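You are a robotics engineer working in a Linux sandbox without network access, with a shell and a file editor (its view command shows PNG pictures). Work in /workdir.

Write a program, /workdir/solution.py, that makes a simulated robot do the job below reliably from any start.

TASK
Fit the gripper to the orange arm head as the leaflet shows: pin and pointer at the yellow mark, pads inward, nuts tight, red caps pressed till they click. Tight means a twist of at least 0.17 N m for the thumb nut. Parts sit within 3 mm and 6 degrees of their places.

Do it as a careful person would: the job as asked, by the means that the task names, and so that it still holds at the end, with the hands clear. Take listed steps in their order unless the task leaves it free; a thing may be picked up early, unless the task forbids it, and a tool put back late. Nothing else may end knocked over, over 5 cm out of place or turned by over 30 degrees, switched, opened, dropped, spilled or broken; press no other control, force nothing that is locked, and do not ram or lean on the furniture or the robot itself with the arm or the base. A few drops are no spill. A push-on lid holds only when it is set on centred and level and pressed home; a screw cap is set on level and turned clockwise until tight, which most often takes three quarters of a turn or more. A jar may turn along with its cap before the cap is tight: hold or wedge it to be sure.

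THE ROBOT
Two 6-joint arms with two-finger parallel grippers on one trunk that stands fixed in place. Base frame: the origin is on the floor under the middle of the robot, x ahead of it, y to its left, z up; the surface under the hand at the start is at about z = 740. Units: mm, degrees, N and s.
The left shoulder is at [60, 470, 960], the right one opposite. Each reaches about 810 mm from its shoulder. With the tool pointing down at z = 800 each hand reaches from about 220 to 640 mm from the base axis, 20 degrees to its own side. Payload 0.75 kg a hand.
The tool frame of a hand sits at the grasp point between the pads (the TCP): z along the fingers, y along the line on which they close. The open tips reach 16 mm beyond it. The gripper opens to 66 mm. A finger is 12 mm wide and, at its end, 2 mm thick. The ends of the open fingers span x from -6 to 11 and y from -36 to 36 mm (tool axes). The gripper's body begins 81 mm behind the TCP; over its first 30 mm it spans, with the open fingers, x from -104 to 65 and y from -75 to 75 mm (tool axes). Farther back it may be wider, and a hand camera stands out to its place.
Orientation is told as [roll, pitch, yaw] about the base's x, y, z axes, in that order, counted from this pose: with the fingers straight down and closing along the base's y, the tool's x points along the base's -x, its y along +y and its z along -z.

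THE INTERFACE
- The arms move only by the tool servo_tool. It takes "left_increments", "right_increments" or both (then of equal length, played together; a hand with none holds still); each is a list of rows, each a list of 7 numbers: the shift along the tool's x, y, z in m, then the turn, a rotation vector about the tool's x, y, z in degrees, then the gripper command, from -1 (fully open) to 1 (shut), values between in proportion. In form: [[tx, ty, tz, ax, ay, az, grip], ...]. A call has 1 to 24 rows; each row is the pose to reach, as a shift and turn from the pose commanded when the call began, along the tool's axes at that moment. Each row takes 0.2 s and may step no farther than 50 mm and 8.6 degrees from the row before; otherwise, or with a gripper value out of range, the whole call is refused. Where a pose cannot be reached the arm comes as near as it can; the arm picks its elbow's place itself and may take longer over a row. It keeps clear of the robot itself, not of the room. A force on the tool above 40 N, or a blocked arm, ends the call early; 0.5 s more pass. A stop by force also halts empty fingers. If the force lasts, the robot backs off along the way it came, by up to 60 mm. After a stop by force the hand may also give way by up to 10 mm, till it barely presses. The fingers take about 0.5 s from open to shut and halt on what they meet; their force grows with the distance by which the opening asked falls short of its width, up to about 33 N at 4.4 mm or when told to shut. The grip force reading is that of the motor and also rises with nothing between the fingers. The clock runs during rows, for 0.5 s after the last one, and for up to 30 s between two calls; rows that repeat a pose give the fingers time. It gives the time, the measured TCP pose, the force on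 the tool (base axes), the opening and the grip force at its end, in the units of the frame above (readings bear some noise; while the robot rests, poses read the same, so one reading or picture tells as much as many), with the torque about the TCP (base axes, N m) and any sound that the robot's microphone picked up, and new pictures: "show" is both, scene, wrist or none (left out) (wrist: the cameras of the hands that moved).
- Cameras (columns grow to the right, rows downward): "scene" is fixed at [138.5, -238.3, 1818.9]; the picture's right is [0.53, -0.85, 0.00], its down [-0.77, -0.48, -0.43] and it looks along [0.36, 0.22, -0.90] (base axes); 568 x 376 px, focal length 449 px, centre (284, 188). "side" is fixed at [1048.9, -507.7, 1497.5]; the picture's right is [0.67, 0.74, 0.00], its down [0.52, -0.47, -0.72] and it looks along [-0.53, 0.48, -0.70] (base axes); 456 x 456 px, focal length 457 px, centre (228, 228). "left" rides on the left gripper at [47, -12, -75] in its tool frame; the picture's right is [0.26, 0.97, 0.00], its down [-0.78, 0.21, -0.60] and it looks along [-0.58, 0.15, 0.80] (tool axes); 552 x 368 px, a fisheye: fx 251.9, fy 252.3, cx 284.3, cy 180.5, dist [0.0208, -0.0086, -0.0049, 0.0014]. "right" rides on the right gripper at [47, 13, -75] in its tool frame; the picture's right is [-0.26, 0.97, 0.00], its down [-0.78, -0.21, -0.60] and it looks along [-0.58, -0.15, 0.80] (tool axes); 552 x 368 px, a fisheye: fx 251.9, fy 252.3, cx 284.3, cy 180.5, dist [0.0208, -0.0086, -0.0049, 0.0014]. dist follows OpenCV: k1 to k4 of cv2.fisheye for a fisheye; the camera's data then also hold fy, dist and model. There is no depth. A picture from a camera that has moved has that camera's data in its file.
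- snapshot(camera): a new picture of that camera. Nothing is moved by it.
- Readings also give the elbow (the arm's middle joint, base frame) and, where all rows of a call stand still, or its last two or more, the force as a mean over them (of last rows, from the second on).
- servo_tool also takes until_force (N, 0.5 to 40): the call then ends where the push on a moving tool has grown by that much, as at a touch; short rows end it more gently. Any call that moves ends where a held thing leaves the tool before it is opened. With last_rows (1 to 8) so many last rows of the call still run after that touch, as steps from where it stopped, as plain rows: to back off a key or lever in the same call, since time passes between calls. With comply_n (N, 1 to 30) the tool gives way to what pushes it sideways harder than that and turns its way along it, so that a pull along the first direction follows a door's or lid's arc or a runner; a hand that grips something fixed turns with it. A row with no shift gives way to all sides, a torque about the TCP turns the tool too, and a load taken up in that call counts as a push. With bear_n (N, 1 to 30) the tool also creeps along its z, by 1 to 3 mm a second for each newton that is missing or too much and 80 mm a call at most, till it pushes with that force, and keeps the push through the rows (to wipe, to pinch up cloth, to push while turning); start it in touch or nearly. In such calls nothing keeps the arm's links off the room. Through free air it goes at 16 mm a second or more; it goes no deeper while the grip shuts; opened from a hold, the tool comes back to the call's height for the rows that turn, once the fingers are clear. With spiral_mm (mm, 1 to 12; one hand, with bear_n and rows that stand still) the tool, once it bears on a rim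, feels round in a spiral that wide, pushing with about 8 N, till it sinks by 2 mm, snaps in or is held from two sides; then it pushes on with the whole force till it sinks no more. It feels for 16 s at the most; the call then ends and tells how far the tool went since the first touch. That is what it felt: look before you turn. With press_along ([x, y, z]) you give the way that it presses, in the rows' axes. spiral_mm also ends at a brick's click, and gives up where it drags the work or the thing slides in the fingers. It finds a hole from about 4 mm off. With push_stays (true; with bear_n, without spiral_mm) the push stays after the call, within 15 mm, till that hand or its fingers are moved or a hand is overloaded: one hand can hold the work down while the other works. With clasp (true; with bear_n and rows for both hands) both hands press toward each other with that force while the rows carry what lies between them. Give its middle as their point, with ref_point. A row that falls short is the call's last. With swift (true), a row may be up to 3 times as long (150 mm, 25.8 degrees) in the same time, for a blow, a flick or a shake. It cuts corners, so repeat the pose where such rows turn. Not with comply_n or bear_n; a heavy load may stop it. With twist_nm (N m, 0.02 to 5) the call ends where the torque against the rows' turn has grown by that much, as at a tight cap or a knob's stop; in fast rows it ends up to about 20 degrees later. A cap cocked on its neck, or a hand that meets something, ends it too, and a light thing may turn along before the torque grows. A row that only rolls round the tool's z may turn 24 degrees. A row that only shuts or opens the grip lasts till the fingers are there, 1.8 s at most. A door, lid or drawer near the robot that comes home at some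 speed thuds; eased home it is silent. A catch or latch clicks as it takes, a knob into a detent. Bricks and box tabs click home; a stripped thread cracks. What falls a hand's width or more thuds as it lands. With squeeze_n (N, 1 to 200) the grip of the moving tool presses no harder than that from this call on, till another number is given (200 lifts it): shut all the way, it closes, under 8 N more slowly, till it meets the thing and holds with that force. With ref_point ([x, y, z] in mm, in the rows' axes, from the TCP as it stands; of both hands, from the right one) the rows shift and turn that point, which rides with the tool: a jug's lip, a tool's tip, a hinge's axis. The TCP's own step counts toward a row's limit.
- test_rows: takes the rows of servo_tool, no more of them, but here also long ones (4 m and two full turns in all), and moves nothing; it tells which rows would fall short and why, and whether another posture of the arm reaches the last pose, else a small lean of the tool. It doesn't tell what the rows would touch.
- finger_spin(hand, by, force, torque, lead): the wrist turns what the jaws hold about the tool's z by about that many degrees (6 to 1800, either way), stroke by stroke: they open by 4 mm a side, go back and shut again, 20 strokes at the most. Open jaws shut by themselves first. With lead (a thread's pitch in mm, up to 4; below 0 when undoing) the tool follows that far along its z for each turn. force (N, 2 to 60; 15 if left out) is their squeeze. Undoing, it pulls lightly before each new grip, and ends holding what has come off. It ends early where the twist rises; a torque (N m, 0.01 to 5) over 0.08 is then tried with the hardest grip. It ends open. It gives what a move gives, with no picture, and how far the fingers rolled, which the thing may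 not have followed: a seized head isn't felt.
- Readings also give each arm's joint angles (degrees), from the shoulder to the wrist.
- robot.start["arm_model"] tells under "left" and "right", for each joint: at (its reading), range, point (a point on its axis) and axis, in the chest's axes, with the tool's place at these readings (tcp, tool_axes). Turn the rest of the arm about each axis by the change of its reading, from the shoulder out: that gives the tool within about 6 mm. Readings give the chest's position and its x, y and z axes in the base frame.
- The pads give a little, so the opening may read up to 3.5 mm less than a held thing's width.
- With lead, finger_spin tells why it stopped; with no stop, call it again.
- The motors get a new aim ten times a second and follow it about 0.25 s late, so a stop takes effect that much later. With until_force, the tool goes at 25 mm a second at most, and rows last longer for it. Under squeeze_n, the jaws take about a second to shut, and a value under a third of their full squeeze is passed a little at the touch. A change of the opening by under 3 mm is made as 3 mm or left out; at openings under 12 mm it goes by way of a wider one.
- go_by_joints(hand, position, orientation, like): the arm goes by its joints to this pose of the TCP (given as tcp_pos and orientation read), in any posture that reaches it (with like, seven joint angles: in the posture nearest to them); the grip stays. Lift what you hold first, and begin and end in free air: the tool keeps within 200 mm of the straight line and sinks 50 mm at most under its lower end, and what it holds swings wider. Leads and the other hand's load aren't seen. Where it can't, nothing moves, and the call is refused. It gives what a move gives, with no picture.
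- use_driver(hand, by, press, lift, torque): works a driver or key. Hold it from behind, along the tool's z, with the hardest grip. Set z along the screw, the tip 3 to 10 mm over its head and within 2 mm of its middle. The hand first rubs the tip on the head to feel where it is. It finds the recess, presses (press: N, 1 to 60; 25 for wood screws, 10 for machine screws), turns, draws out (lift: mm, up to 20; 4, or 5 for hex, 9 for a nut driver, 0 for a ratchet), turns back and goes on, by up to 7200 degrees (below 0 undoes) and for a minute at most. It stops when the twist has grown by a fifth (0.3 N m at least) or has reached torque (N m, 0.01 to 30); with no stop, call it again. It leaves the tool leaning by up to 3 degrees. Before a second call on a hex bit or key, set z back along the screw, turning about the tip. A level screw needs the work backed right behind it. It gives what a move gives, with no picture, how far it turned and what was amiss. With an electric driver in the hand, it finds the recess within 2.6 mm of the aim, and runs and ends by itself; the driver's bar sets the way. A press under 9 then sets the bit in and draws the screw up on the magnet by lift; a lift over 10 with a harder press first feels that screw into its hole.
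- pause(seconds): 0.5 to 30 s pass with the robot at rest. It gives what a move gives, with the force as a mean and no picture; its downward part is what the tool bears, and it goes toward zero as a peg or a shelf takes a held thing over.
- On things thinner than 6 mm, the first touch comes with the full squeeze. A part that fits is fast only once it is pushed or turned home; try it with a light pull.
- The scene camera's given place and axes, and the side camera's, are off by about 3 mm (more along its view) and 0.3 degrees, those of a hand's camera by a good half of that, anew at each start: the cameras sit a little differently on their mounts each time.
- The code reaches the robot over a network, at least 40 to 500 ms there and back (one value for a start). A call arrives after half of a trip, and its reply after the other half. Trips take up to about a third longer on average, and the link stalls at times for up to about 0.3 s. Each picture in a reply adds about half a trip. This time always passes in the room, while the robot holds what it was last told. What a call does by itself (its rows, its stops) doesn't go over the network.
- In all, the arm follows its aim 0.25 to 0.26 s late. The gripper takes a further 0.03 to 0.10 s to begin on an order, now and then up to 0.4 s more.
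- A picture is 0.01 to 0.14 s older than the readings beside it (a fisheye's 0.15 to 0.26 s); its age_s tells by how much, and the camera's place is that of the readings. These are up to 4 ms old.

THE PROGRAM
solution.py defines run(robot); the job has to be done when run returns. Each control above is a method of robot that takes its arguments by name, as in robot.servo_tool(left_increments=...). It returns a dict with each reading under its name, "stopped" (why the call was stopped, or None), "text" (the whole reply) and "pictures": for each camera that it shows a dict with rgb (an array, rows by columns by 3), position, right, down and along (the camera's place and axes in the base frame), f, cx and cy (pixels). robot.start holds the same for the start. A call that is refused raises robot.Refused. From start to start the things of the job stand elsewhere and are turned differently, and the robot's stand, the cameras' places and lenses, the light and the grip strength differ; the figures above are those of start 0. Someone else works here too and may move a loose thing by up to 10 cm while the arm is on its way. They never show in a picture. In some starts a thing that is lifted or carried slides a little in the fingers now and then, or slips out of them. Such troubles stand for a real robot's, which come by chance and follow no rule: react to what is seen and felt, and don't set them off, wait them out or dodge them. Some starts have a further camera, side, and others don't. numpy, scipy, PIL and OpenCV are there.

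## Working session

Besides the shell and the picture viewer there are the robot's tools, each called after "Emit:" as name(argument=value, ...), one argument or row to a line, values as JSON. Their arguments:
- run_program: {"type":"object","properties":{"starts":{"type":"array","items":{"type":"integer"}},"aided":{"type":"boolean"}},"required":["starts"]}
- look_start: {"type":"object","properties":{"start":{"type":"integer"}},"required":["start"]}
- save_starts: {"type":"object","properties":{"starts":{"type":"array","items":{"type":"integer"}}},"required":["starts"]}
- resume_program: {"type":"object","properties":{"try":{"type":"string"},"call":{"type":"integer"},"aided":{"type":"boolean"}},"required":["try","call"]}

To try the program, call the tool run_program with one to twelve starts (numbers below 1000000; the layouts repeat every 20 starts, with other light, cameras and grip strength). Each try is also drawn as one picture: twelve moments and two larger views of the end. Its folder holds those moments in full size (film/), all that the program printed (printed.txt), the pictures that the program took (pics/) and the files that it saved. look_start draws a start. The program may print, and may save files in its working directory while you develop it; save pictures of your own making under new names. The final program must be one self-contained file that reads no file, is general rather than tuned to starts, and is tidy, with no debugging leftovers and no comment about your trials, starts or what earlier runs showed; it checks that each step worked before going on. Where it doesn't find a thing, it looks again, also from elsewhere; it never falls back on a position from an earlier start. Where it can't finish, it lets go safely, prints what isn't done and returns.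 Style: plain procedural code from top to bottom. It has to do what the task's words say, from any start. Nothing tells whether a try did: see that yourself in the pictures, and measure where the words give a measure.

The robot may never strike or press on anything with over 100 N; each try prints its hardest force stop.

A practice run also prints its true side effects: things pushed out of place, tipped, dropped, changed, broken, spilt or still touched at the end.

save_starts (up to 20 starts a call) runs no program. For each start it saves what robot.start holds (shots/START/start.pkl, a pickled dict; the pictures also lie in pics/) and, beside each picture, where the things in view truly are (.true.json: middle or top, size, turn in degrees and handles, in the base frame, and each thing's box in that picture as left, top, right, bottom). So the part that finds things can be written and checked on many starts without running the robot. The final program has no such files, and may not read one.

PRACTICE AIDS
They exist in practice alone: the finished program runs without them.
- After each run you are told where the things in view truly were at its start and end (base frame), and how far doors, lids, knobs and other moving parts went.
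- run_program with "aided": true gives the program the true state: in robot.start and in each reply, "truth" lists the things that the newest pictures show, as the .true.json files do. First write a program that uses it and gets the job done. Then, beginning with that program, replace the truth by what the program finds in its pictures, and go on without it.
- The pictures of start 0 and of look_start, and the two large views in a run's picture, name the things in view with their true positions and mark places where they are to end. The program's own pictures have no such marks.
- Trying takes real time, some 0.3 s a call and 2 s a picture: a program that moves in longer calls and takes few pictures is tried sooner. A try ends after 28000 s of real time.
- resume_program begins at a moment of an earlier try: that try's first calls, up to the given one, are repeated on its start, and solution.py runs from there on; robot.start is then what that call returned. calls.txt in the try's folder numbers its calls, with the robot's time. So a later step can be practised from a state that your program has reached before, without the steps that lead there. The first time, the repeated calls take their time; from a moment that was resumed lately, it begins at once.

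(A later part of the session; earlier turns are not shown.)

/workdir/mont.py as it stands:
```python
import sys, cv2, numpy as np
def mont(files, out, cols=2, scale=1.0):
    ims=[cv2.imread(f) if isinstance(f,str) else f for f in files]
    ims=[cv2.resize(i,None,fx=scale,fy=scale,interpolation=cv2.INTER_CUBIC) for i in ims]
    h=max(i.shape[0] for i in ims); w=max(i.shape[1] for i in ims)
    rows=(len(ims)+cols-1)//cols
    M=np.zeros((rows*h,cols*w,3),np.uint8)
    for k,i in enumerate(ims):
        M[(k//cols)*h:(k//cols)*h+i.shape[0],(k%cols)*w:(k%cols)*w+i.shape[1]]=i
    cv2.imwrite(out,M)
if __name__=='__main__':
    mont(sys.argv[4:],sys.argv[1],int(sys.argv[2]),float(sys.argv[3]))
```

```bash
cd /workdir && cat src/d_motion.py
```

```text
# ---------------------------------------------------------------- what is known

world = {}  # the robot, its last readings, the head's pose, and the things on the table and on the head
arms = {}  # for each hand: its last command, its calibration, how its joints trail, and what it holds


def ask(control, **arguments):
    reply = getattr(world["robot"], control)(**arguments)
    if "left_tcp_pos" in reply:
        world["reading"] = reply
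    world["clicked"] |= "click" in str(reply.get("heard", ""))
    return reply


def reading(hand, name):
    return np.array(world["reading"][f"{hand}_{name}"], float)


def read_pose(hand):
    T = pose(reading(hand, "tcp_pos"))
    T[:3, :3] = Rotation.from_euler("xyz", reading(hand, "orientation"), degrees=True).as_matrix()
    return T @ DOWN


def read_joints(hand, T=None):
    """The joint readings, sharpened with the finer reading of the tool's pose."""
    q, T = np.delete(reading(hand, "joint angles"), 2), read_pose(hand) if T is None else T
    J = jacobian(hand, q)
    return q + np.linalg.solve(J.T @ J + 0.5 * np.eye(6), J.T @ difference(T, forward(hand, q)))


def joints(hand):
    return read_joints(hand) + arms[hand]["offsets"]


def tool(hand):
    return forward(hand, joints(hand))


def head_model(seats=None):
    """The head with the parts fitted so far, in its own frame."""
    return HEAD + [s for kind, seat in world["fitted"] if seats is None or kind in seats for s in placed(MODELS[kind], seat)]


def obstacles(but=None):
    loose = [dict(s, margin=3) for part in world["loose"] if part is not but for s in placed(MODELS[part["kind"]], part["pose"])]
    return placed(head_model(), world["head"]) + loose + [ROBOT_STAND]


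def look(camera):
    """A new view from the scene camera or from a hand's camera."""
    picture = ask("snapshot", camera=camera)["pictures"][camera]
    table = table_colour(picture["rgb"])
    if table is not None:
        world["greens"].setdefault(camera, []).append(table)
    greens = world["greens"].get(camera, [np.array([117.0, 150, 122])])
    view = make_view(picture, camera_pose(picture), np.median(greens, 0))
    if camera in HANDS:
        arm = arms[camera]
        view["joints"] = read_joints(camera, view["pose"] @ inv(arm["given mount"]))
        view["tool"] = forward(camera, view["joints"] + arm["offsets"])
        view.update(pose=view["tool"] @ arm["mount"], jaws=jaw_solids(reading(camera, "grip_width")))
    return view


# ---------------------------------------------------------------- keeping clear

def filled(corners, spacing):
    """Points along a closed outline."""
    return np.concatenate([np.linspace(a, b, int(norm(b - a) / spacing) + 1, endpoint=False)
                           for a, b in zip(corners, np.roll(corners, -1, 0))])


def box_points(x0, x1, y0, y1, z0, z1, spacing=14):
    axes = [np.linspace(a, b, int((b - a) / spacing) + 2) for a, b in ((x0, x1), (y0, y1), (z0, z1))]
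    grid = np.stack(np.meshgrid(*axes), -1).reshape(-1, 3)
    return grid[((grid == grid.min(0)) | (grid == grid.max(0))).any(1)]


JAW_POINTS = np.concatenate([filled(jaw_corners([np.interp(-z, -JAW[:, 0], column) for column in JAW.T], 0, 1), 4 - z / 12)
                             for z in (15.5, 12, 8, 4, 0, -4, -9, -14, -20, -26, -32, -38, -46, -52, -58, -68, -80)])
PALM_POINTS = np.concatenate([box_points(-24, 24, -75, 75, -111, -81), box_points(38, 66, -25, 25, -96, -70, 10),
                              box_points(-105, -55, -28, 28, -145, -100), box_points(-34, 34, -34, 34, -235, -125, 40)])


def hand_points(opening, load=None):
    """Points on the hand and on what it holds, in the tool frame, and the room that each should keep."""
    jaw = JAW_POINTS + [0, opening / 2, 0]
    points = np.concatenate([jaw, jaw * [1, -1, 1], PALM_POINTS])
    room = 0.06 * np.maximum(norm(points[:, [0, 2]] - TIP[[0, 2], 3], axis=1) - 40, 0)
    if load:
        outline = edge_points(MODELS[load["kind"]], np.array([1.0, 0, 0]), 10)[0]
        points, room = np.r_[points, carried(load["pose"], outline)], np.r_[room, np.zeros(len(outline))]
    return points, room


def clearance(T, shape, solids):
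    """The least room left between the hand's shape at this pose and the table, the walls or the solids."""
    points, room = carried(T, shape[0]), shape[1]
    low, high = points.min(0) - 30, points.max(0) + 30
    near = [s for s in solids if s["z"][1] > low[2] and (s["centre"] + s["radius"] > low[:2]).all()
            and (s["centre"] - s["radius"] < high[:2]).all()]
    walls = [np.maximum(on_map(grid, points), points[:, 2] - top) - 4 for top, grid in world["walls"]]
    return (np.minimum.reduce([distances(near, points), points[:, 2] - TABLE_Z, *walls]) - room).min()


def strain(hand, T):
    """How awkward this tool pose is for the arm; infinite where it is out of reach."""
    stretch = norm(wrist_reach(hand, T))
    if stretch > 599 or stretch < 210:
        return np.inf
    q = backward(hand, T)
    spare = np.minimum(q - JOINT_LOW, JOINT_HIGH - q)
    if spare.min() < 9 or q[4] < 16 or abs(q[3]) > 125:
        return np.inf
    return (max(stretch - 560, 0) / 26) ** 2 + (max(40 - q[4], 0) / 16) ** 2 + (q[3] / 90) ** 2 + (q[5] / 200) ** 2


def within_reach(hand, T, stretch=600.5):
    """The pose, drawn in towards the shoulder where it lies too far out."""
    d = wrist_reach(hand, T)
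    share = min(np.sqrt(max(stretch ** 2 - d[2] ** 2, 0)) / np.hypot(d[0], d[1]), 1)
    return pose((share - 1) * d * [1, 1, 0]) @ T


def straight(hand, start, goal, step):
    """Joint angles along the straight way from one tool pose to another."""
    way = difference(goal @ TIP, start @ TIP)
    count = int(max(norm(way[:3]) / step, norm(way[3:]) * 4 / step)) + 1
    poses = [pose((start @ TIP)[:3, 3] + share * way[:3], share * way[3:]) @ pose(turn=twist(start)[3:]) @ inv(TIP)
             for share in np.arange(1, count + 1) / count]
    return [backward(hand, within_reach(hand, T)) for T in poses]


def swing(hand, start, end, step):
    """Joint angles along the even way from one posture to another."""
    poses = [forward(hand, q) for q in np.linspace(start, end, 9)]
    ways = np.array([difference(b, a) for a, b in zip(poses, poses[1:])])
    count = int(max(8 * norm(ways[:, :3], axis=1).max(), 40 * norm(ways[:, 3:], axis=1).max(), 5 * abs(end - start).max()) / step) + 1
    return list(np.linspace(start, end, count + 1)[1:])


def route(hand, goal):
    """A way to the goal that keeps clear of everything: up, across and down again, no higher than it has to."""
    arm, start, solids = arms[hand], tool(hand), obstacles()
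    shape, step = hand_points(reading(hand, "grip_width"), arm["load"]), 24 if arm["load"] else 34
    ends = np.array([start[:3, 3], goal[:3, 3]])
    least = min(clearance(T, shape, solids) for T in (start, goal))
    best = (-np.inf, None)
    for level in range(int(ends[:, 2].min()), 1180, 30):
        up, over = (within_reach(hand, raised(T, max(level - T[2, 3], 0))) for T in (start, goal))
        path = straight(hand, start, up, step * 0.6)
        path += swing(hand, path[-1], backward(hand, over), step) + straight(hand, over, goal, step * 0.6)
        spare = np.inf
        for q in [q for a, b in zip([path[0]] + path, path) for q in ((a + b) / 2, b)]:
            T = forward(hand, q)
            wanted = min(22, least - 1 + 0.35 * norm(ends[:, :2] - T[:2, 3], axis=1).min())
            spare = min(spare, clearance(T, shape, solids) - wanted, (q - JOINT_LOW).min() - 5, (JOINT_HIGH - q).min() - 5)
            if spare < best[0]:
                break
        if spare >= 0:
            return path
        best = max(best, (spare, path), key=lambda option: option[0])
    if best[0] < -6:
        raise Trouble(f"the {hand} hand has no clear way")
    return best[1]


# ---------------------------------------------------------------- moving
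# Each joint sags under its load and, by friction, stops short of its command; the commands allow for both. Rows count
# from the commanded pose, which is not told, so it is reckoned anew after each free move.

WEIGHT = dict(plate=0.25, body=1.3)  # as a share of an arm link's


def trail(hand, q):
    """For each joint in this posture: how far it sags beyond its command, and how far friction holds it back."""
    frames, load = links(hand, q), arms[hand]["load"]
    points = np.array([F[:3, 3] for F in frames])
    masses = ((1, (points[1] + points[2]) / 2, 2), (1, (points[2] + points[3]) / 2, 3), (1.2, (3 * points[5] + points[6]) / 4, 6),
              (WEIGHT.get(load["kind"], 0) if load else 0, points[6], 6))
    lever = -sum(mass * jacobian(hand, q, point)[2] * (np.arange(6) < count) for mass, point, count in masses)
    return lever * [0, 0.066, 0.07, 0.4, 0.3, 0], abs(lever) * [0, 0.028, 0.012, 0, 0, 0] + [0.31, 0.17, 0.34, 0.05, 0.08, 0.18]


def anchor(hand):
    """Reckon the commanded pose from the readings, after a call that has changed it."""
    arms[hand]["sent"] = forward(hand, read_joints(hand) - trail(hand, joints(hand))[0])


def send(hand, poses, **options):
    """Command these poses of the tool, one for each row. Gives the last reply."""
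    arm, steps = arms[hand], []
    for T in poses:
        last = steps[-1] if steps else arm["sent"]
        way = twist(inv(last) @ T)
        count = int(max(norm(way[:3]) / 48, norm(way[3:]) / 8.3)) + 1
        steps += [last @ pose(way[:3] * i / count, way[3:] * i / count) for i in range(1, count + 1)]
    for first in range(0, len(steps), 24):
        batch = steps[first:first + 24]
        rows = [[*(twist(inv(arm["sent"]) @ T) * [1e-3, 1e-3, 1e-3, 1, 1, 1]).tolist(), 1 - arm["opening"] / 33] for T in batch]
        reply = ask("servo_tool", **{f"{hand}_increments": rows}, **options)
        arm["sent"] = batch[-1]
        if reply["stopped"]:
            arm["sent"] = read_pose(hand)
            break
        if "out of reach" in reply["text"]:
            anchor(hand)
            return dict(reply, stopped="out of reach")
    return reply


def follow(hand, path, free=True, **options):
    """Take the joints along this path; it is free if it ends in free air."""
    arm, here, way, commands = arms[hand], joints(hand), np.zeros(6), []
    for q in path:
        moves = abs(q - here) > 0.025
        way, here = np.where(moves, np.sign(q - here), way), np.where(moves, q, here)
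        sag, friction = trail(hand, q)
        commands.append(q - arm["offsets"] - sag + way * friction)
    reply = send(hand, [forward(hand, q) for q in commands], **options)
    if free and not reply["stopped"]:
        miss = joints(hand) - path[-1]
        chance = np.clip(miss, -0.5, 0.5) * [0.2, 0.2, 0.2, 0.5, 0.5, 0.5] * abs(way) + np.clip(miss, -friction, friction) * (way == 0)
        arm["sent"] = forward(hand, commands[-1] + miss - chance)
    return reply


def glide(hand, goal, step=8.0, **options):
    return follow(hand, straight(hand, tool(hand), goal, step), **options)


def travel(hand, goal):
    for other in HANDS:
        if other != hand and norm(goal[:3, 3] - rest_pose(hand)[:3, 3]) > 1:
            park(other)
    reply = follow(hand, route(hand, goal))
    if reply["stopped"]:
        raise Trouble(f"the {hand} arm was stopped: {reply['stopped']}")


def settle(hand, goal, point=TIP, within=0.8, tries=4):
    """Bring a point of the tool to where it lies at the goal; its height matters least. Gives the miss that is left."""
    weight = np.array([1, 1, 0.3, 1, 1, 1])
    for attempt in range(tries + 1):
        q = joints(hand)
        now = forward(hand, q) @ point
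        miss = difference(goal @ point, now) * weight
        if attempt == tries or max(norm(miss[:3]), norm(miss[3:])) < within:
            return norm(miss[:3])
        J = jacobian(hand, q, now[:3, 3]) * weight[:, None]
        step = np.linalg.solve(J.T @ J + 0.1 * np.eye(6), J.T @ miss)
        follow(hand, [q + step / 2, q + step])


def grip(hand, opening, rows=3, **options):
    """Open or shut the fingers while the arm rests."""
    arms[hand]["opening"] = float(np.clip(opening, 0, 66))
    return send(hand, [arms[hand]["sent"]] * rows, **options)


def bear(hand, force, **options):
    """Push straight down with this force, then ease off."""
    reply = grip(hand, arms[hand]["opening"], 6, bear_n=force, press_along=(-tool(hand)[2, :3]).tolist(), **options)
    anchor(hand)
    return reply


def rest_pose(hand):
    return tool_at((100, 225 * SIDE[hand], 1030), -80 * SIDE[hand])


def take_over(hand):
    """Go to the rest pose by the joints; from then on the commanded pose is known."""
    T = rest_pose(hand)
    ask("go_by_joints", hand=hand, position=T[:3, 3].tolist(),
        orientation=Rotation.from_matrix((T @ DOWN)[:3, :3]).as_euler("xyz", degrees=True).tolist())
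    arms[hand]["sent"] = T


def park(hand):
    if norm(tool(hand)[:3, 3] - rest_pose(hand)[:3, 3]) > 60:
        travel(hand, rest_pose(hand))
        take_over(hand)


# ---------------------------------------------------------------- calibration
# The joints stand some degrees from where they are read. Pictures of the flange tell by how much.

def refine_calibration():
    """Fit the head's pose, the joints' offsets and the cameras' mounts to all sightings of the head."""
    def unpack(x):
        own = {hand: (y[:6], arms[hand]["given mount"] @ pose(y[6:9], y[9:])) for hand, y in zip(HANDS, x[4:].reshape(2, 12))}
        return upright(*x[:4]), own

    def misses(x):
        head, own = unpack(x)
        seen = [weight @ twist(inv(head) @ forward(hand, q + own[hand][0]) @ own[hand][1] @ T)
                for hand, q, T, weight in world["sightings"]]
        return np.r_[np.concatenate(seen), (x - world["first guess"]) / spread]

    spread = np.r_[7, 7, 1, 0.4, np.tile([1, 1, 1, 4, 4, 4, 1.2, 1.2, 1.2, 0.2, 0.2, 0.2], 2)]
    world["calibration"] = least_squares(misses, world["calibration"], loss="soft_l1", f_scale=2, x_scale=spread, max_nfev=12).x
    world["head"], own = unpack(world["calibration"])
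    for hand in HANDS:
        arms[hand]["offsets"], arms[hand]["mount"] = own[hand]


def sight_head(hand, rough):
    """Measure the head in a new picture and add that to the calibration. Tells whether it was seen well."""
    view, model, T = look(hand), head_model(), world["head"]
    axis = pose(view["pose"][:3, 3]) @ pose(turn=twist(view["tool"])[3:])
    turns = (-6, -3, 0, 3, 6) if rough else (0,)
    T = max((match_colours(view, model, axis @ pose(turn=(0, 0, turn)) @ inv(axis) @ T, 54 if rough else 24, on_table=False)
             for turn in turns), key=lambda match: match[0])[1]
    starts = [T @ pose(turn=(0, 0, turn)) for turn in (0, -3, 3)] + [world["head"]]
    T = max((fit_edges(view, model, T, (10, 10, 10, 4, 4, 4), (8, 6, 4, 3, 2, 1.5)) for T in starts), key=lambda fit: fit[0])[1]
    found, T, information = fit_edges(view, model, T, (10, 10, 10, 4, 4, 4), (2, 1.5, 1, 1))
    if found < 0.6:
        return False
    doubt = 4 * inv(information + 1e-4 * np.eye(6)) + np.diag([0.25, 0.25, 0.25, 0.05, 0.05, 0.05]) ** 2
    world["sightings"].append((hand, view["joints"], inv(view["pose"]) @ T, np.linalg.cholesky(inv(doubt)).T))
    refine_calibration()
    return True


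def calibrate(hand):
    """Look at the flange from several postures that differ as much as possible."""
    centre, solids, shape = world["head"][:3, 3], obstacles(), hand_points(66)
    heading = np.degrees(np.arctan2(*(centre - shoulder(hand))[1::-1]))
    stands = [(yaw, lean, back) for yaw in (0, -35, 35, -65, 65) for lean in (25, 10, 35, -10) for back in (125, 85)]
    poses = [tool_at(centre, heading + yaw, lean) @ pose((-22, 0, -back)) for yaw, lean, back in stands]
    poses = [within_reach(hand, T, 585) for T in poses if norm(within_reach(hand, T, 585)[:3, 3] - T[:3, 3]) < 50]
    poses = [T for T in poses if strain(hand, T) < 4.5 and clearance(T, shape, solids) > 22]
    tried, good = [], 0
    while good < 5 and len(tried) < min(len(poses), 12):
        aim = max(poses, key=lambda T: min(norm(backward(hand, T) - q) for q in tried)) if good else poses[len(tried)]
        tried.append(backward(hand, aim))
        travel(hand, within_reach(hand, raised(aim, 0 if good else 20)))
        grip(hand, 66, 1)
        good += sight_head(hand, rough=good < 2)
    if good < 3:
        raise Trouble(f"the {hand} hand's camera does not see the flange well")
```

```bash
cd /workdir && cat src/e_plan.py
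```

```text
# ---------------------------------------------------------------- keeping track of the loose parts

# The steps of the leaflet: each part and its seat on the head.
STEPS = [("pin", upright(0, -PIN_Y, -14.5)), ("ring", upright(0, 0, -13.5)), ("plate", upright(0, 0, 0, -90)),
         ("body", upright(0, 0, 12, -90)), ("washer", upright(0, -STUD_Y, 20)), ("washer", upright(0, STUD_Y, 20)),
         ("nut", upright(0, -STUD_Y, 29)), ("nut", upright(0, STUD_Y, 29)),
         ("finger", upright(POST_X, 0, 59.5, -90)), ("finger", upright(-POST_X, 0, 59.5, 90)),
         ("cap", upright(POST_X, 0, 71.7)), ("cap", upright(-POST_X, 0, 71.7))]


def kinds_left():
    return [kind for kind, _ in STEPS[len(world["fitted"]):]]


def head_solids():
    return placed(head_model(), world["head"])


def on_table(part):
    return part["pose"][2, 3] < TABLE_Z + 5


def overlap(a, b):
    middle = carried(a["pose"], extent(MODELS[a["kind"]])[0] * [1, 1, 0])
    return distances(placed(MODELS[b["kind"]], b["pose"]), middle[None])[0] < 8


def note_parts(view):
    """Bring the list of loose parts up to date with this view."""
    head = head_solids()
    known = [dict(part, fresh=True) for part in find_parts(view, sorted(set(kinds_left())), head, world["walls"])]
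    for part in world["loose"]:
        kind, T = part["kind"], part["pose"]
        if not on_table(part) or norm(T[:3, 3] - view["pose"][:3, 3]) > 420 or share_shown(view, kind, T, obstacles(part)) < 0.7:
            known.append(dict(part, fresh=False))
        elif match_colours(view, MODELS[kind], T, 12, head)[0] > 0.45:
            known.append(dict(part, fresh=True, sure=0.92 * part["sure"]))
    world["loose"] = kept = []
    for part in sorted(known, key=lambda part: -part["sure"]):
        spare = kinds_left().count(part["kind"]) - [other["kind"] for other in kept].count(part["kind"])
        if spare > 0 and not any(overlap(part, other) or overlap(other, part) for other in kept):
            kept.append(part)


def overview(hand, variant):
    """Views of the table on this hand's side, from places that differ with the variant."""
    y, yaw = ((250, 0), (130, -25), (370, 15), (60, -50))[variant % 4]
    views = []
    for x, lean in ((260, 0), (390, 0), (500, 5)):
        T = within_reach(hand, tool_at((x - 15 * (variant % 3), y * SIDE[hand], 985), yaw * SIDE[hand], lean), 590)
        if np.isfinite(strain(hand, T)):
            travel(hand, T)
            grip(hand, 66, 1)
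            views.append(look(hand))
    return views


def search(kind):
    """Look over the table, from ever new places, till a part of this kind is known."""
    for _ in range(8):
        if any(part["kind"] == kind for part in world["loose"]):
            return
        world["searches"] += 1
        for view in overview(HANDS[world["searches"] % 2], world["searches"] // 2):
            note_parts(view)
    raise Trouble(f"the {kind} was not found")


# ---------------------------------------------------------------- choosing a hand and a grip
# The flange lies at the edge of the arms' reach, so the tool mostly has to lean. A part that no hand can both take and
# fit is first set down in a better place.

# Where the fingertips go on each part, the tool's turns on it (a round part takes any), and its width there.
HOLDS = {"pin": [((0, 0, 15.3), (0,), 12)], "ring": [((0, 0, 14.8), (0,), 28)], "plate": [((0, 0, 2), (0, 180), 50)],
         "body": [((0, 0, 20), (90, 270), 40), ((29, 0, 1.5), (0, 180), 32), ((-29, 0, 1.5), (0, 180), 32)],
         "washer": [((0, 0, 1.5), (0,), 22)], "nut": [((0, 0, 11), (0,), 24)],
         "finger": [((0, -19.6, 33), (90, 270), 24), ((0, -21.6, 35), (0, 180), 12.7)], "cap": [((0, 0, 6), (0,), 18)]}
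LEANS = (0, 8, 16, 24, 31, 38, 44, 50, -12, -24, -36)
FLAT_LEANS = (58, 65, 72, 79, 86)  # a cap behind its finger can only be reached from the side

# How far above its seat each part first meets what takes it.
DEPTH = dict(pin=14.5, ring=13.5, plate=37, body=25, washer=17, nut=8, finger=21, cap=9.5)
HOVER = 7.0
FIRST_TURN = 40  # a nut is turned this far before the fingers first let go of it


def grasps(kind):
    """All ways to hold a part: the tool's pose in the part's frame, the width, and how far the fingers open to let go."""
    ways = []
    for point, yaws, width in HOLDS[kind]:
        for yaw, lean in itertools.product(yaws, LEANS + (FLAT_LEANS if kind == "cap" else ())):
            shift = (4, 0, 3) if lean in FLAT_LEANS else (0, 0, 5 * abs(np.sin(np.radians(lean))))
            ways.append(dict(tool=tool_at(np.add(point, shift), yaw, lean), width=width, lean=lean,
                             free=width + (0 if lean in FLAT_LEANS else 7), effort=(lean / 45) ** 2 + abs(point[0]) / 10))
    return ways


def best_stand(hand, kind, grasp, T, shape, solids, onward=pose((0, 0, 40))):
    """The cost of holding a part at this pose and of taking it onward from there, and the tool's best pose for that."""
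    options = []
    for turn in range(0, 360, 4 if grasp["lean"] in FLAT_LEANS else 15) if kind in ROUND else (0,):
        stand = T @ pose(turn=(0, 0, turn)) @ grasp["tool"]
        cost = strain(hand, stand)
        options.append(((cost + strain(hand, T @ onward @ inv(T) @ stand)) / 2 if np.isfinite(cost) else cost, stand))
    best = (np.inf, None)
    for cost, stand in sorted(options, key=lambda option: option[0]):
        if cost >= best[0]:
            break
        if clearance(stand, shape, solids) > 0.2:
            cost += (max(6 - clearance(raised(stand, 6), shape, solids), 0) / 2) ** 2
            best = min(best, (cost, stand), key=lambda option: option[0])
    return best


def free_spots(kind, solids):
    """Poses on the table, near its middle, where this part would stand clear of the others."""
    radius = extent(MODELS[kind])[1]
    places = np.array([(x, y, TABLE_Z) for x in range(270, 560, 20) for y in range(-400, 401, 20)], float)
    room = np.minimum.reduce([distances(solids, places), on_map(world["walls"][0][1], places), on_map(world["table"], places) - 15])
    rank = np.hypot(places[:, 0] - 330, places[:, 1]) - 3 * np.minimum(room - radius, 45)
    spots = []
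    for place in places[[i for i in np.argsort(rank) if room[i] > 0.85 * radius + 8]]:
        if len(spots) < 8 and all(norm(place - other) > 70 for other in spots):
            spots.append(place)
    if kind == "cap":
        spots += list(carried(world["head"], [(-47, 43, 0), (-47, -43, 0), (47, 43, 0), (47, -43, 0)]))
    return [upright(*place, yaw) for place in spots for yaw in ((0,) if kind in ROUND else range(0, 360, 30))]


def plan(part, seat):
    """The next move of this part: the hand, the grasp, where the tool takes it and leaves it, and a spot if it is only moved."""
    kind, solids, takes, fits = part["kind"], obstacles(part), [], []
    onward = pose((0, 0, DEPTH[kind] + HOVER), (0, 0, -FIRST_TURN if kind == "nut" else 0))
    for grasp in grasps(kind):
        wide, narrow = hand_points(min(grasp["width"] + 16, 66)), hand_points(grasp["free"])
        narrow = [np.concatenate(both) for both in zip(narrow, hand_points(grasp["width"] - 3))]
        for hand in HANDS:
            take, start = best_stand(hand, kind, grasp, part["pose"], wide, solids)
            fit, end = best_stand(hand, kind, grasp, world["head"] @ seat, narrow, solids, onward)
            takes.append(dict(cost=take + grasp["effort"], hand=hand, grasp=grasp, start=start, end=end, shape=wide, spot=None))
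            fits.append(dict(takes[-1], cost=2 * fit + grasp["effort"]))
    best = min((dict(take, cost=take["cost"] + fit["cost"]) for take, fit in zip(takes, fits)), key=lambda move: move["cost"])

    def by_way_of(spot, moves):
        found = dict(cost=np.inf)
        for move in sorted(moves, key=lambda move: move["cost"]):
            if move["cost"] >= min(found["cost"], best["cost"]):
                break
            cost, stand = best_stand(move["hand"], kind, move["grasp"], spot, move["shape"], solids)
            found = min(found, dict(move, cost=move["cost"] + cost, end=stand, spot=spot), key=lambda move: move["cost"])
        return found

    detour = 4 + 4 * world["detours"]
    for spot in free_spots(kind, solids):
        if best["cost"] > detour + min(move["cost"] for move in takes) + min(move["cost"] for move in fits):
            first = by_way_of(spot, takes)
            if np.isfinite(first["cost"]):
                first["cost"] += by_way_of(spot, fits)["cost"] + detour
                best = min(best, first, key=lambda move: move["cost"])
    return best
```

```bash
cd /workdir && cat src/f_job.py; cat exp/tail.py; cat mk.py dv.py
```

```text
# ---------------------------------------------------------------- measuring close by

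def measure_head(view, seat, others=()):
    """The head's pose as this view shows it, surest near this seat."""
    head = world["head"]
    return fit_edges(view, head_model(), head, (2, 2, 1.5, 0.4, 0.4, 0.5), (6, 4, 3, 2, 1.5, 1), others, head @ seat)[1]


def locate(hand, kind, near, heights=(0,)):
    """Look for a part at about this pose on the head, or at one of these heights straight above it.

    Gives how well it shows, its pose on the head, and the head's pose.
    """
    view, model, options = look(hand), MODELS[kind], []
    head = measure_head(view, near, placed(model, world["head"] @ near))
    solids, spread = placed(head_model(), head), (0.25, 0.25, 3) if len(heights) > 1 else (2, 2, 0.2)
    for height in heights:
        found, T, _ = fit_edges(view, model, head @ raised(near, height), (*spread, 0.3, 0.3, 1), (5, 3, 2, 1.5, 1), solids)
        colours = match_colours(view, model, T, 0.5, solids, on_table=False)[0]
        options.append((np.sqrt(found * colours) * (1 if height == heights[0] else 0.9), inv(head) @ T, head))
    return max(options, key=lambda option: option[0])


def holding(hand):
    load = arms[hand]["load"]
    return load is not None and abs(reading(hand, "grip_width") - load["width"] + 1) < 4.5


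def measure_load(hand, view):
    """Measure where the held part sits between the fingers. It counts as having slid only where that fits clearly better."""
    load = arms[hand]["load"]
    if not holding(hand):
        raise Trouble(f"the {load['kind']} is not between the fingers")
    model, T, tip = MODELS[load["kind"]], view["tool"] @ load["pose"], view["tool"] @ TIP
    best = fit_edges(view, model, T, (1, 1, 1, 0.2, 0.2, 0.3), (4, 3, 2, 1.5, 1, 1), pivot=tip)[:2]
    slides = [(0, 0, 0), (0, 4, 0), (0, 8, 0), (0, -4, 0), (-4, 0, 0), (4, 0, 0), (4, 4, 0), (0, 0, 10), (0, 0, -10)]
    fits = [fit_edges(view, model, tip @ pose((x, 0, z), (0, turn, 0)) @ inv(tip) @ T, (3, 1, 3, 1, 6, 1), (5, 3, 2, 1.5, 1), pivot=tip)[:2]
            for x, z, turn in slides]
    slid = max(fits, key=lambda fit: fit[0])
    found, T = slid if slid[0] > best[0] + 0.14 else best
    load["pose"] = inv(view["tool"]) @ T
    return found


# ---------------------------------------------------------------- taking a part and setting it down

def choose(kind, seat):
    """The part of this kind that is easiest to fit, freshly seen from close by, and its next move."""
    for part in world["loose"]:
        part["fresh"] = False
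    for _ in range(6):
        search(kind)
        options = [(part, plan(part, seat)) for part in world["loose"] if part["kind"] == kind]
        part, move = min(options, key=lambda option: option[1]["cost"] - 1.5 * option[0]["fresh"] - 5 * option[0]["sure"])
        if not np.isfinite(move["cost"]):
            raise Trouble(f"no hand can take and fit the {kind}")
        hand, stand = move["hand"], move["start"]
        if not on_table(part) or part["fresh"] and norm(tool(hand)[:3, 3] - part["pose"][:3, 3]) < 220:
            return part, move
        aim = stand @ pose((-12, 0, -min(95 / -stand[2, 2], 120)))
        while clearance(within_reach(hand, aim, 597), hand_points(66), obstacles()) < 15:
            aim = raised(aim, 10)
        travel(hand, within_reach(hand, aim, 597))
        grip(hand, 66, 2)
        note_parts(look(hand))
    raise Trouble(f"the {kind} was not seen from close by")


def take(part, move):
    """Measure the part from just above, grip it and lift it."""
    hand, grasp, kind = move["hand"], move["grasp"], part["kind"]
    part["pose"], opening = move["start"] @ inv(grasp["tool"]), min(grasp["width"] + 16, 66)
    grip(hand, max(opening, 32), 1)
    travel(hand, raised(move["start"], 26))
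    settle(hand, raised(move["start"], 26), within=2, tries=2)
    if on_table(part):
        score, T = measure_part(look(hand), kind, part["pose"], obstacles(part))
    else:
        score, T, head = locate(hand, kind, inv(world["head"]) @ part["pose"])
        T = head @ T
    change = twist(inv(part["pose"]) @ T)
    if score < 0.55 or norm(change[:3]) > 14 or abs(change[5]) > 15:
        part["sure"] -= 0.3
        raise Trouble(f"the {kind} is not where it was seen")
    stand = T @ grasp["tool"]
    settle(hand, raised(stand, 22), within=1, tries=3)
    grip(hand, opening, 1)
    glide(hand, stand, 4, free=False)
    if (tool(hand) - stand)[2, 3] > 4:
        glide(hand, raised(stand, 30))
        raise Trouble(f"the fingers did not get down to the {kind}")
    settle(hand, stand, within=1, tries=2)
    grip(hand, 0, 4)
    held = inv(tool(hand)) @ T
    held[1, 3] = inv(grasp["tool"])[1, 3] + OFF_CENTRE
    arms[hand]["load"] = dict(grasp, kind=kind, pose=pose(held[:3, 3], twist(inv(grasp["tool"]))[3:]))
    if not holding(hand):
        let_go(hand)
        raise Trouble(f"the fingers missed the {kind}")
    world["loose"] = [other for other in world["loose"] if other is not part]
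    glide(hand, raised(stand, 30 if on_table(part) else DEPTH[kind] + 12), 6)
    measure_load(hand, look(hand))


def height_above(hand, place):
    return (inv(place) @ tool(hand) @ arms[hand]["load"]["pose"])[2, 3]


def lower(hand, place, height):
    """Take the held part straight up or down to this height above its place. Gives the height that it has got to."""
    glide(hand, place @ pose((0, 0, height)) @ inv(arms[hand]["load"]["pose"]), 2.0, free=False)
    return height_above(hand, place)


def let_go(hand):
    """Open the fingers a little and draw them back."""
    load = arms[hand]["load"]
    grip(hand, max(load["free"], load["width"] + 2.5), 3)
    arms[hand]["load"] = None
    glide(hand, raised(tool(hand) @ pose((0, 0, -40)), 8), 6)


def set_down(hand, place):
    """Stand the held part at this pose, on the table or on the flange."""
    load = arms[hand]["load"]
    travel(hand, raised(place, 20) @ inv(load["pose"]))
    measure_load(hand, look(hand))
    settle(hand, raised(place, 14) @ inv(load["pose"]), load["pose"], 1.5, 2)
    if lower(hand, place, 2) > 8:
        lower(hand, place, 40)
        raise Trouble(f"something is in the way of the {load['kind']}")
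    bear(hand, 4)
    let_go(hand)
    part = dict(kind=load["kind"], pose=place, sure=0.75)
    if not on_table(part):
        near = locate(hand, part["kind"], inv(world["head"]) @ place)[1]
        part["pose"] = world["head"] @ upright(*near[:2, 3], 0)
    world["loose"].append(part)


def put_aside(hand):
    """Stand the held part on a free spot."""
    load, solids = arms[hand]["load"], obstacles()
    grasp, shape = dict(load, tool=inv(load["pose"])), hand_points(min(load["width"] + 16, 66))
    cost, stand = min((best_stand(hand, load["kind"], grasp, spot, shape, solids) for spot in free_spots(load["kind"], solids)),
                      key=lambda option: option[0], default=(np.inf, None))
    if not np.isfinite(cost):
        raise Trouble(f"there is no place to set the {load['kind']} down")
    set_down(hand, stand @ load["pose"])


# ---------------------------------------------------------------- fitting a part

def sight_seat(hand, seat):
    """Measure the held part and the head in one picture. Gives the seat's pose."""
    load, view = arms[hand]["load"], look(hand)
    measure_load(hand, view)
    held = view["tool"] @ load["pose"]
    place = measure_head(view, seat, placed(MODELS[load["kind"]], held)) @ seat
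    if load["kind"] in ROUND:
        load["pose"] = load["pose"] @ pose(turn=(0, 0, yaw_of(inv(held) @ place)))
    return place


def align(hand, seat):
    """Hold the part just above its seat, by sight. Gives the seat's pose as seen from there."""
    load = arms[hand]["load"]
    place, height = world["head"] @ seat, DEPTH[load["kind"]] + HOVER
    for attempt in range(4):
        stand = place @ inv(load["pose"])
        if norm(wrist_reach(hand, raised(stand, height))) > 603 or clearance(stand, hand_points(load["width"] - 2), head_solids()) < -2.5:
            raise Trouble(f"the {load['kind']} cannot be fitted as it is held")
        if attempt == 0:
            travel(hand, raised(stand, height + 8))
        settle(hand, raised(stand, height), load["pose"], 1.2)
        place = sight_seat(hand, seat)
        miss = twist(inv(raised(place, height)) @ tool(hand) @ load["pose"])
        if norm(miss[:2]) < 4 and norm(miss[3:]) < 2:
            settle(hand, raised(place, height - 2) @ inv(load["pose"]), load["pose"], 0.6)
            return place
    raise Trouble(f"the {load['kind']} does not come to rest over its seat")


def sink(hand, place, height):
    """Bear the held part down to this height; where it lands on a rim, feel round for the hole. Tells if it got there."""
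    lower(hand, place, DEPTH[arms[hand]["load"]["kind"]] - 3)
    bear(hand, 5)
    for radius in (2.5, 4):
        before = height_above(hand, place)
        if before > height and holding(hand):
            bear(hand, 12, spiral_mm=radius)
            if height < height_above(hand, place) < before - 4:
                bear(hand, 12, spiral_mm=2.5)
    return height_above(hand, place) <= height


def press_home(hand):
    """Press the held cap down, ever harder. Tells if it clicked."""
    for force in (14, 21, 28):
        if not world["clicked"]:
            bear(hand, force)
    return world["clicked"]


def insert(hand, seat):
    """Put the held part into its seat; a nut only onto its stud. Gives the seat's pose."""
    load, world["clicked"] = arms[hand]["load"], False
    kind = load["kind"]
    height = dict(nut=DEPTH["nut"] + 1.5, cap=6.5).get(kind, 2.5)
    for _ in range(3):
        place = align(hand, seat)
        if sink(hand, place, height) and (kind != "cap" or press_home(hand)):
            if kind == "cap" or height_above(hand, sight_seat(hand, seat)) <= height:
                return place
        glide(hand, raised(tool(hand), DEPTH[kind] + HOVER - height_above(hand, place)), 3)
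    raise Trouble(f"the {kind} does not go into its seat")


# ---------------------------------------------------------------- turning a nut
# The tool leans, so it swings round the stud's axis, stroke by stroke. A stop on torque takes effect late and then
# turns the nut back, so the twist is only tried in slow rows, and the last turn is always a plain one.

PITCH = 1.25
TIGHT = 0.25  # N m, with some to spare over what is asked


def turn(hand, place, angles, **options):
    """Swing the tool clockwise round the stud through these angles, following the thread."""
    T, axis = tool(hand), pose(place[:3, 3])
    poses = [axis @ pose((0, 0, -angle * PITCH / 360), (0, 0, -angle)) @ inv(axis) @ T for angle in angles]
    return follow(hand, [backward(hand, within_reach(hand, T, 603)) for T in poses], free=False, **options)


def longest_stroke(hand, place):
    """The tool's yaws and its lean for the longest clockwise stroke that this hand can make on a nut."""
    heading = np.degrees(np.arctan2(*(place[:3, 3] - shoulder(hand))[1::-1]))
    solids, shape, best = obstacles(), hand_points(34), ([], 0)
    for lean in (0, 8, 16, 24, 31, 38):
        yaws = []
        for yaw in np.arange(heading + 88, heading - 89, -8):
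            T = tool_at(place[:3, 3] + [0, 0, 12], yaw, lean)
            yaws = yaws + [yaw] if strain(hand, raised(T, DEPTH["nut"])) < 6 and clearance(T, shape, solids) > 1.5 else []
            if len(yaws) > len(best[0]) + 2 * (lean > 16):
                best = (yaws, lean)
    return best


def tighten(seat):
    """Screw down the nut that stands on this stud till it takes the twist asked for."""
    strokes = {hand: longest_stroke(hand, world["head"] @ seat) for hand in HANDS}
    hand = max(HANDS, key=lambda hand: len(strokes[hand][0]))
    yaws, lean = strokes[hand]
    if len(yaws) < 4:
        raise Trouble("no hand can turn the nut")
    grip(hand, 34, 1)
    travel(hand, tool_at((world["head"] @ seat)[:3, 3] + [0, 0, 48], yaws[len(yaws) // 2], lean))
    score, nut, head = locate(hand, "nut", seat, (7, 3.5, 0))
    if score < 0.5 or norm((nut - seat)[:2, 3]) > 3:
        raise Trouble("the nut is not on its stud")
    place, left, held = head @ seat, (nut - seat)[2, 3], 0
    way = yaws[len(yaws) // 2::-1]
    glide(hand, tool_at(place[:3, 3] + [0, 0, 12 + left], way[0], lean), 5)
    while held < 2 and left > -4:
        poses = [tool_at(place[:3, 3] + [0, 0, 12 + max(left, 0)], yaw, lean) for yaw in way]
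        follow(hand, [backward(hand, T) for T in poses])
        settle(hand, poses[-1], within=1.5, tries=1)
        grip(hand, 0, 3)
        if abs(reading(hand, "grip_width") - 23) > 3:
            grip(hand, 34, 2)
            raise Trouble("the fingers missed the nut")
        tried = 16 if left < 1 else 0
        stopped = tried and turn(hand, place, np.linspace(0, tried, 12)[1:], twist_nm=TIGHT)["stopped"]
        held = held + 1 if "torque" in str(stopped) else 0
        count = 2 if held else len(yaws) - 1 - tried // 8
        turn(hand, place, 8 * np.arange(1, count + 1))
        grip(hand, 34, 2)
        left -= (tried + 8 * count) * PITCH / 360
        way = yaws[count + tried // 8::-1]
    glide(hand, raised(tool(hand), 40), 6)
    score, nut, _ = locate(hand, "nut", seat, (0, 3.5, 7))
    if held < 2 or (nut - seat)[2, 3] > 2:
        raise Trouble("the nut is not tight")


# ---------------------------------------------------------------- the job

def bring(kind, seat):
    """Take a part of this kind to its seat, by way of other spots if need be, and check that it sits there."""
    world["detours"] = 0
    while True:
        part, move = choose(kind, seat)
        hand, place = move["hand"], move["end"] @ inv(move["grasp"]["tool"])
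        take(part, move)
        if move["spot"] is None:
            break
        set_down(hand, place)
        world["detours"] += 1
    place = insert(hand, inv(world["head"]) @ place)
    if kind == "nut":
        turn(hand, place, np.arange(8, FIRST_TURN + 1, 8))
    let_go(hand)
    if kind != "nut":
        score, T, _ = locate(hand, kind, seat, np.arange(0, DEPTH[kind] + 2, 4))
        if score < 0.5:
            raise Trouble(f"the {kind} does not show in its seat")
        if norm((T - seat)[:3, 3]) > 3.5:
            world["loose"].append(dict(kind=kind, pose=world["head"] @ T, sure=1.0))
            raise Trouble(f"the {kind} is not down in its seat")


def free_hands():
    """Set down what the hands still hold after a step that did not work."""
    for hand in HANDS:
        if holding(hand):
            put_aside(hand)
        arms[hand]["load"] = None


def persist(step, *arguments, tries=5):
    """Do a step, and do it again where it does not work."""
    for attempt in range(1, tries + 1):
        try:
            free_hands()
            return step(*arguments)
        except (Trouble, world["robot"].Refused) as trouble:
            if attempt == tries:
                raise Trouble(trouble)
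            print(f"Trying again: {trouble}")


def begin(robot):
    world.update(robot=robot, reading=robot.start, greens={}, fitted=[], loose=[], walls=[], sightings=[], searches=1, clicked=False)
    for hand in HANDS:
        mount = inv(read_pose(hand)) @ camera_pose(robot.start["pictures"][hand])
        arms[hand] = {"given mount": mount, "mount": mount, "offsets": np.zeros(6), "load": None, "opening": 66.0}


def survey():
    """Find the head, calibrate both arms on it, and map the table and the parts."""
    for hand in HANDS:
        take_over(hand)
    views = [look("scene")]
    score, head = find_head(views[0])
    world.update(head=head, calibration=np.r_[head[:3, 3], yaw_of(head), np.zeros(24)])
    world["first guess"] = world["calibration"].copy()
    for hand in HANDS:
        calibrate(hand)
        views += overview(hand, 0)
    world["table"], world["walls"] = map_table(views, head_solids())
    for view in views[1:]:
        note_parts(view)


def fit_part(kind, seat):
    persist(bring, kind, seat)
    if kind == "nut":
        persist(tighten, seat, tries=3)
    world["fitted"].append((kind, seat))


def run(robot):
    begin(robot)
    try:
        persist(survey, tries=2)
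        for kind, seat in STEPS:
            fit_part(kind, seat)
    except Trouble as trouble:
        print(f"Not done: {', '.join(kinds_left())} ({trouble})")
    for hand in HANDS:
        park(hand)


# ======== development wrapper ========
import pickle as _pk, time as _tm, traceback as _tb, base64 as _b64, zlib as _zl
np.set_printoptions(precision=2,suppress=True,linewidth=200)
_D=dict(calls=[],fits=[],views=[],states=[],n=0,ev=[]); _T={}; _log=open('log.txt','w'); _print=print
def print(*a): _print(*a); _print(_D['n'],*a,file=_log,flush=True)
def _say(*a): _print(' %d'%_D['n'],*a,file=_log,flush=True)
_NAME={'centring ring':'ring','index pin':'pin','adaptor plate':'plate','gripper body':'body','thick washer':'washer','gripper finger':'finger','thumb nut':'nut','lock cap':'cap'}
_ask=ask
def ask(control,**k):
    r=_ask(control,**k); _D['n']+=1
    _D['calls'].append((control,k,{a:b for a,b in r.items() if a!='pictures'}))
    if 'out of reach' in r.get('text',''): _say('  [short]',r['text'][r['text'].index('out of reach')+45:].split('\n')[0][:130])
    if r.get('stopped'): _say('  [st]',r['stopped'][:110])
    if r.get('heard'): _say('  [heard]',r['heard'])
    return r
_look=look
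def look(c):
    v=_look(c); v['id']=len(_D['views']); _D['views'].append(dict({k:x for k,x in v.items() if k not in('maps','smooth')},cam=c,call=_D['n'],green=np.median(world['greens'].get(c,[np.array([117.,150,122])]),0),truth=_D['calls'][-1][2].get('truth'),state=_pack())); return v
def _pack(): return _pk.dumps(({k:v for k,v in world.items() if k not in('robot','reading','walls','table','sightings','greens')},arms))
def _state():
    w={k:v for k,v in world.items() if k not in('robot','reading')}; _D['states'].append((_D['n'],_zl.compress(_pk.dumps((w,arms)))))
def _restore(robot,blob):
    w,a=_pk.loads(_zl.decompress(_b64.b64decode(blob))); world.update(w,robot=robot,reading=robot.start,clicked=False); arms.update(a); _D['n']=_N0; _D['calls'].append(('start',{},{k:x for k,x in robot.start.items() if k!='pictures'}))
def _truth(kind=None):
    for c in _D['calls'][::-1]:
        if c[2].get('truth'): return [(_NAME[t['name']],t['centre'],t['yaw'],t['tilt'],t['foot_top_z'][0]) for t in c[2]['truth'] if t['name'] in _NAME and kind in (None,_NAME[t['name']])]
    return []
def _tr(kind,T):
    ts=_truth(kind)
    if not ts: return ''
    t=min(ts,key=lambda t:norm(np.array(t[1])-T[:3,3])); return 'TRUE %s y%d t%d'%(' '.join('%d'%x for x in t[1]),t[2],t[3])
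def _guard(f,robot):
    try: f(robot)
    except Exception: print(_tb.format_exc()[-1200:])
    _pk.dump(_D,open('dev.pkl','wb')); print('calls',_D['n'],'views',len(_D['views']),'cpu %.0f'%_tm.process_time(),'time',world['reading']['time'],'settle',np.mean(_D.get('settles',[0]),0))
def _f(x):
    if isinstance(x,np.ndarray) and x.shape==(4,4): return '<%.1f %.1f %.1f y%.1f t%.1f>'%(*x[:3,3],yaw_of(x),tilt_of(x))
    if isinstance(x,(tuple,list)): return ' '.join(map(_f,x))
    if isinstance(x,np.ndarray): return str(np.round(x,1))
    return '%.2f'%x if isinstance(x,float) else str(x)[:40]
def _trace(name,fmt):
    f=globals()[name]
    def g(*a,**k):
        r=f(*a,**k); _say(name,fmt(r,*a)); return r
    globals()[name]=g
_fe=fit_edges
def fit_edges(*a,**k):
    r=_fe(*a,**k); _T.setdefault('f',[]).append(r[0]); return r
_trace('choose',lambda r,*a:'==== %s %s %s lean%d cost%.1f %s t%.0f'%(a[0],_f(r[0]['pose']),r[1]['hand'],r[1]['grasp']['lean'],r[1]['cost'],'RELAY'+_f(r[1]['spot']) if r[1]['spot'] is not None else '',world['reading']['time']))
_ml=measure_load
def measure_load(h,v):
    a=arms[h]['load']['pose']; _T['f']=[]; r=_ml(h,v); L=arms[h]['load']; T=v['tool']@L['pose']
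    _say('load v%d f%.2f (tight %.2f wide %.2f)'%(v['id'],r,_T['f'][0],max(_T['f'][1:])),_f(twist(inv(TIP)@L['pose']@inv(a)@TIP)),'w%.1f'%reading(h,'grip_width'),'t%.1f'%tilt_of(T),_tr(L['kind'],T)); return r
_trace('measure_head',lambda r,v,seat,*a:'f%.2f '%_T['f'][-1]+_f(difference(r@seat,world['head']@seat)))
_trace('lower',lambda r,h,p,z:'%.1f -> %.1f xy%s'%(z,r,_f((inv(p)@tool(h)@arms[h]['load']['pose'])[:2,3])))
_trace('locate',lambda r,h,k,near,*a:'v%d %.2f '%(len(_D['views'])-1,r[0])+_f(twist(inv(near)@r[1]))+_tr(k,r[2]@r[1]))
_trace('bear',lambda r,h,f:'%d N t%.1f '%(f,r['time']-_D['calls'][-2][2].get('time',0))+_f(difference(tool(h)@TIP,forward(h,_q(h,-2)+arms[h]['offsets'])@TIP))+' F'+_f(reading(h,'ft_force'))+_txt(r)+(_tr(arms[h]['load']['kind'],tool(h)) if arms[h]['load'] else ''))
_trace('turn',lambda r,h,p,a:'%d Mz%.2f w%.1f %s'%(a[-1],reading(h,'torque')[2],reading(h,'grip_width'),_tr('nut',p)))
_trace('longest_stroke',lambda r,h,p:'%s %d lean %d'%(h,8*len(r[0])-8,r[1]))
_trace('sight_head',lambda r,h:'%s %s f%.2f'%(h,r,_T['f'][-1])+_f(world['head']))
_trace('find_head',lambda r,*a:_f(r))
_trace('note_parts',lambda r,v:'v%d '%v['id']+' '.join('%s%.2f(%d,%d)'%(p['kind'][:2],p['sure'],*p['pose'][:2,3]) for p in world['loose'] if p.get('fresh')))
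_mp=measure_part
def measure_part(v,k,T,o):
    r=_mp(v,k,T,o)
    if _sys._getframe(1).f_code.co_name=='take': _say('part v%d %.2f'%(v['id'],r[0]),_f(twist(inv(T)@r[1])))
    return r
import sys as _sys
def _txt(r): return ' | '.join(l for l in r['text'].split('\n') if not l.startswith(('left_','right_','time','chest','left joints','right joints','stopped')))[:300].replace('tool went since the first touch','')
def _q(h,i):
    w=world['reading']; world['reading']=[c[2] for c in _D['calls'] if 'left_tcp_pos' in c[2]][i]; q=read_joints(h); world['reading']=w; return q
_se=settle
def settle(h,g,*a,**k):
    n=_D['n']; r=_se(h,g,*a,**k); _D.setdefault('settles',[]).append((_D['n']-n,r)); return r
_fp=fit_part
def fit_part(kind,seat): _state(); _fp(kind,seat)
_run=run
def run(robot): _guard(_run,robot)
import sys,pickle,zlib,base64,glob
D=pickle.load(open(glob.glob(f'/workdir/runs/{int(sys.argv[1]):03d}_start{sys.argv[2]}/dev.pkl')[0],'rb'))
n,b=D['states'][int(sys.argv[3])]; print('states at',[s[0] for s in D['states']],'-> call',n)
if b[:1]==b'\x80': b=zlib.compress(b)
open('/workdir/exp/blob.py','w').write('_BLOB=%r; _N0=%d\n'%(base64.b64encode(b).decode(),n))
exec(open('/workdir/lib.py').read())
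import zlib,pickle,glob,sys,time
from mont import mont
np.set_printoptions(precision=2,suppress=True,linewidth=200)
NAME={'centring ring':'ring','index pin':'pin','adaptor plate':'plate','gripper body':'body','thick washer':'washer','gripper finger':'finger','thumb nut':'nut','lock cap':'cap'}
def tpose(t):
    k=NAME[t['name']]; return k,upright(*t['centre'][:2],t['foot_top_z'][0],t['yaw'])@pose({'body':(-6,0,0),'finger':(0,8,0)}.get(k,(0,0,0)))
def load(run,s=None): return pickle.load(open(glob.glob(f'/workdir/runs/{run:03d}_start{"*" if s is None else s}/dev.pkl')[0],'rb'))
def getview(D,i):
    v=D['views'][i]; w=make_view(v['lens'],v['pose'],v['green']); w.update({k:x for k,x in v.items()}); return w
def draw(v,model,T,others=(),im=None,s=1,col=(255,0,255),o=(0,0),sp=3):
    eye=carried(inv(T),v['pose'][:3,3]); P,_=edge_points(model,eye,sp*norm(eye)/v['lens']['f']); R=P-eye
    ok=(cast(model,eye,R)[0]>1-.5/norm(R,axis=1))&shown(v,carried(T,P),others); uv=pixels_of(v,carried(T,P[ok]))
    if im is not None:
        for u in (uv-o+.5)*s-.5: cv2.circle(im,tuple((u*16).astype(int)),14 if s<2 else 18,col,-1,cv2.LINE_AA,4)
    return uv
def overlay(v,items,size=440,pad=20,txt=''):
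    uv=np.concatenate([draw(v,*it) for it in items]); H,W=v['smooth'].shape[:2]
    if len(uv)==0 or pad>300: lo,hi=np.zeros(2,int),np.array([W,H])
    else: lo=np.maximum(uv.min(0)-pad,0).astype(int); hi=np.minimum(uv.max(0)+pad,(W,H)).astype(int)
    s=size/(hi-lo).max(); im=cv2.resize(np.clip(v['lens']['rgb'][lo[1]:hi[1],lo[0]:hi[0]]*(np.array([117,150,122])/v['green']),0,255).astype(np.uint8)[...,::-1],None,fx=s,fy=s,interpolation=cv2.INTER_CUBIC)
    for it,c in zip(items,[(255,0,255),(255,255,0),(0,255,255)]*9): draw(v,*it[:2],it[2] if len(it)>2 else (),im,s,c,lo)
    if v['jaws']: im=im[::-1,::-1].copy()
    cv2.putText(im,txt,(3,14),0,.5,(0,0,0),3); cv2.putText(im,txt,(3,14),0,.5,(255,255,255),1); return im
def state(D,i=-1):
    b=D['states'][i][1]; w,a=pickle.loads(b if b[:1]==b'\x80' else zlib.decompress(b)); world.update(w); arms.update(a)
def vstate(D,i):
    w,a=pickle.loads(D['views'][i]['state']); world.update(w); arms.update(a); return getview(D,i)
```

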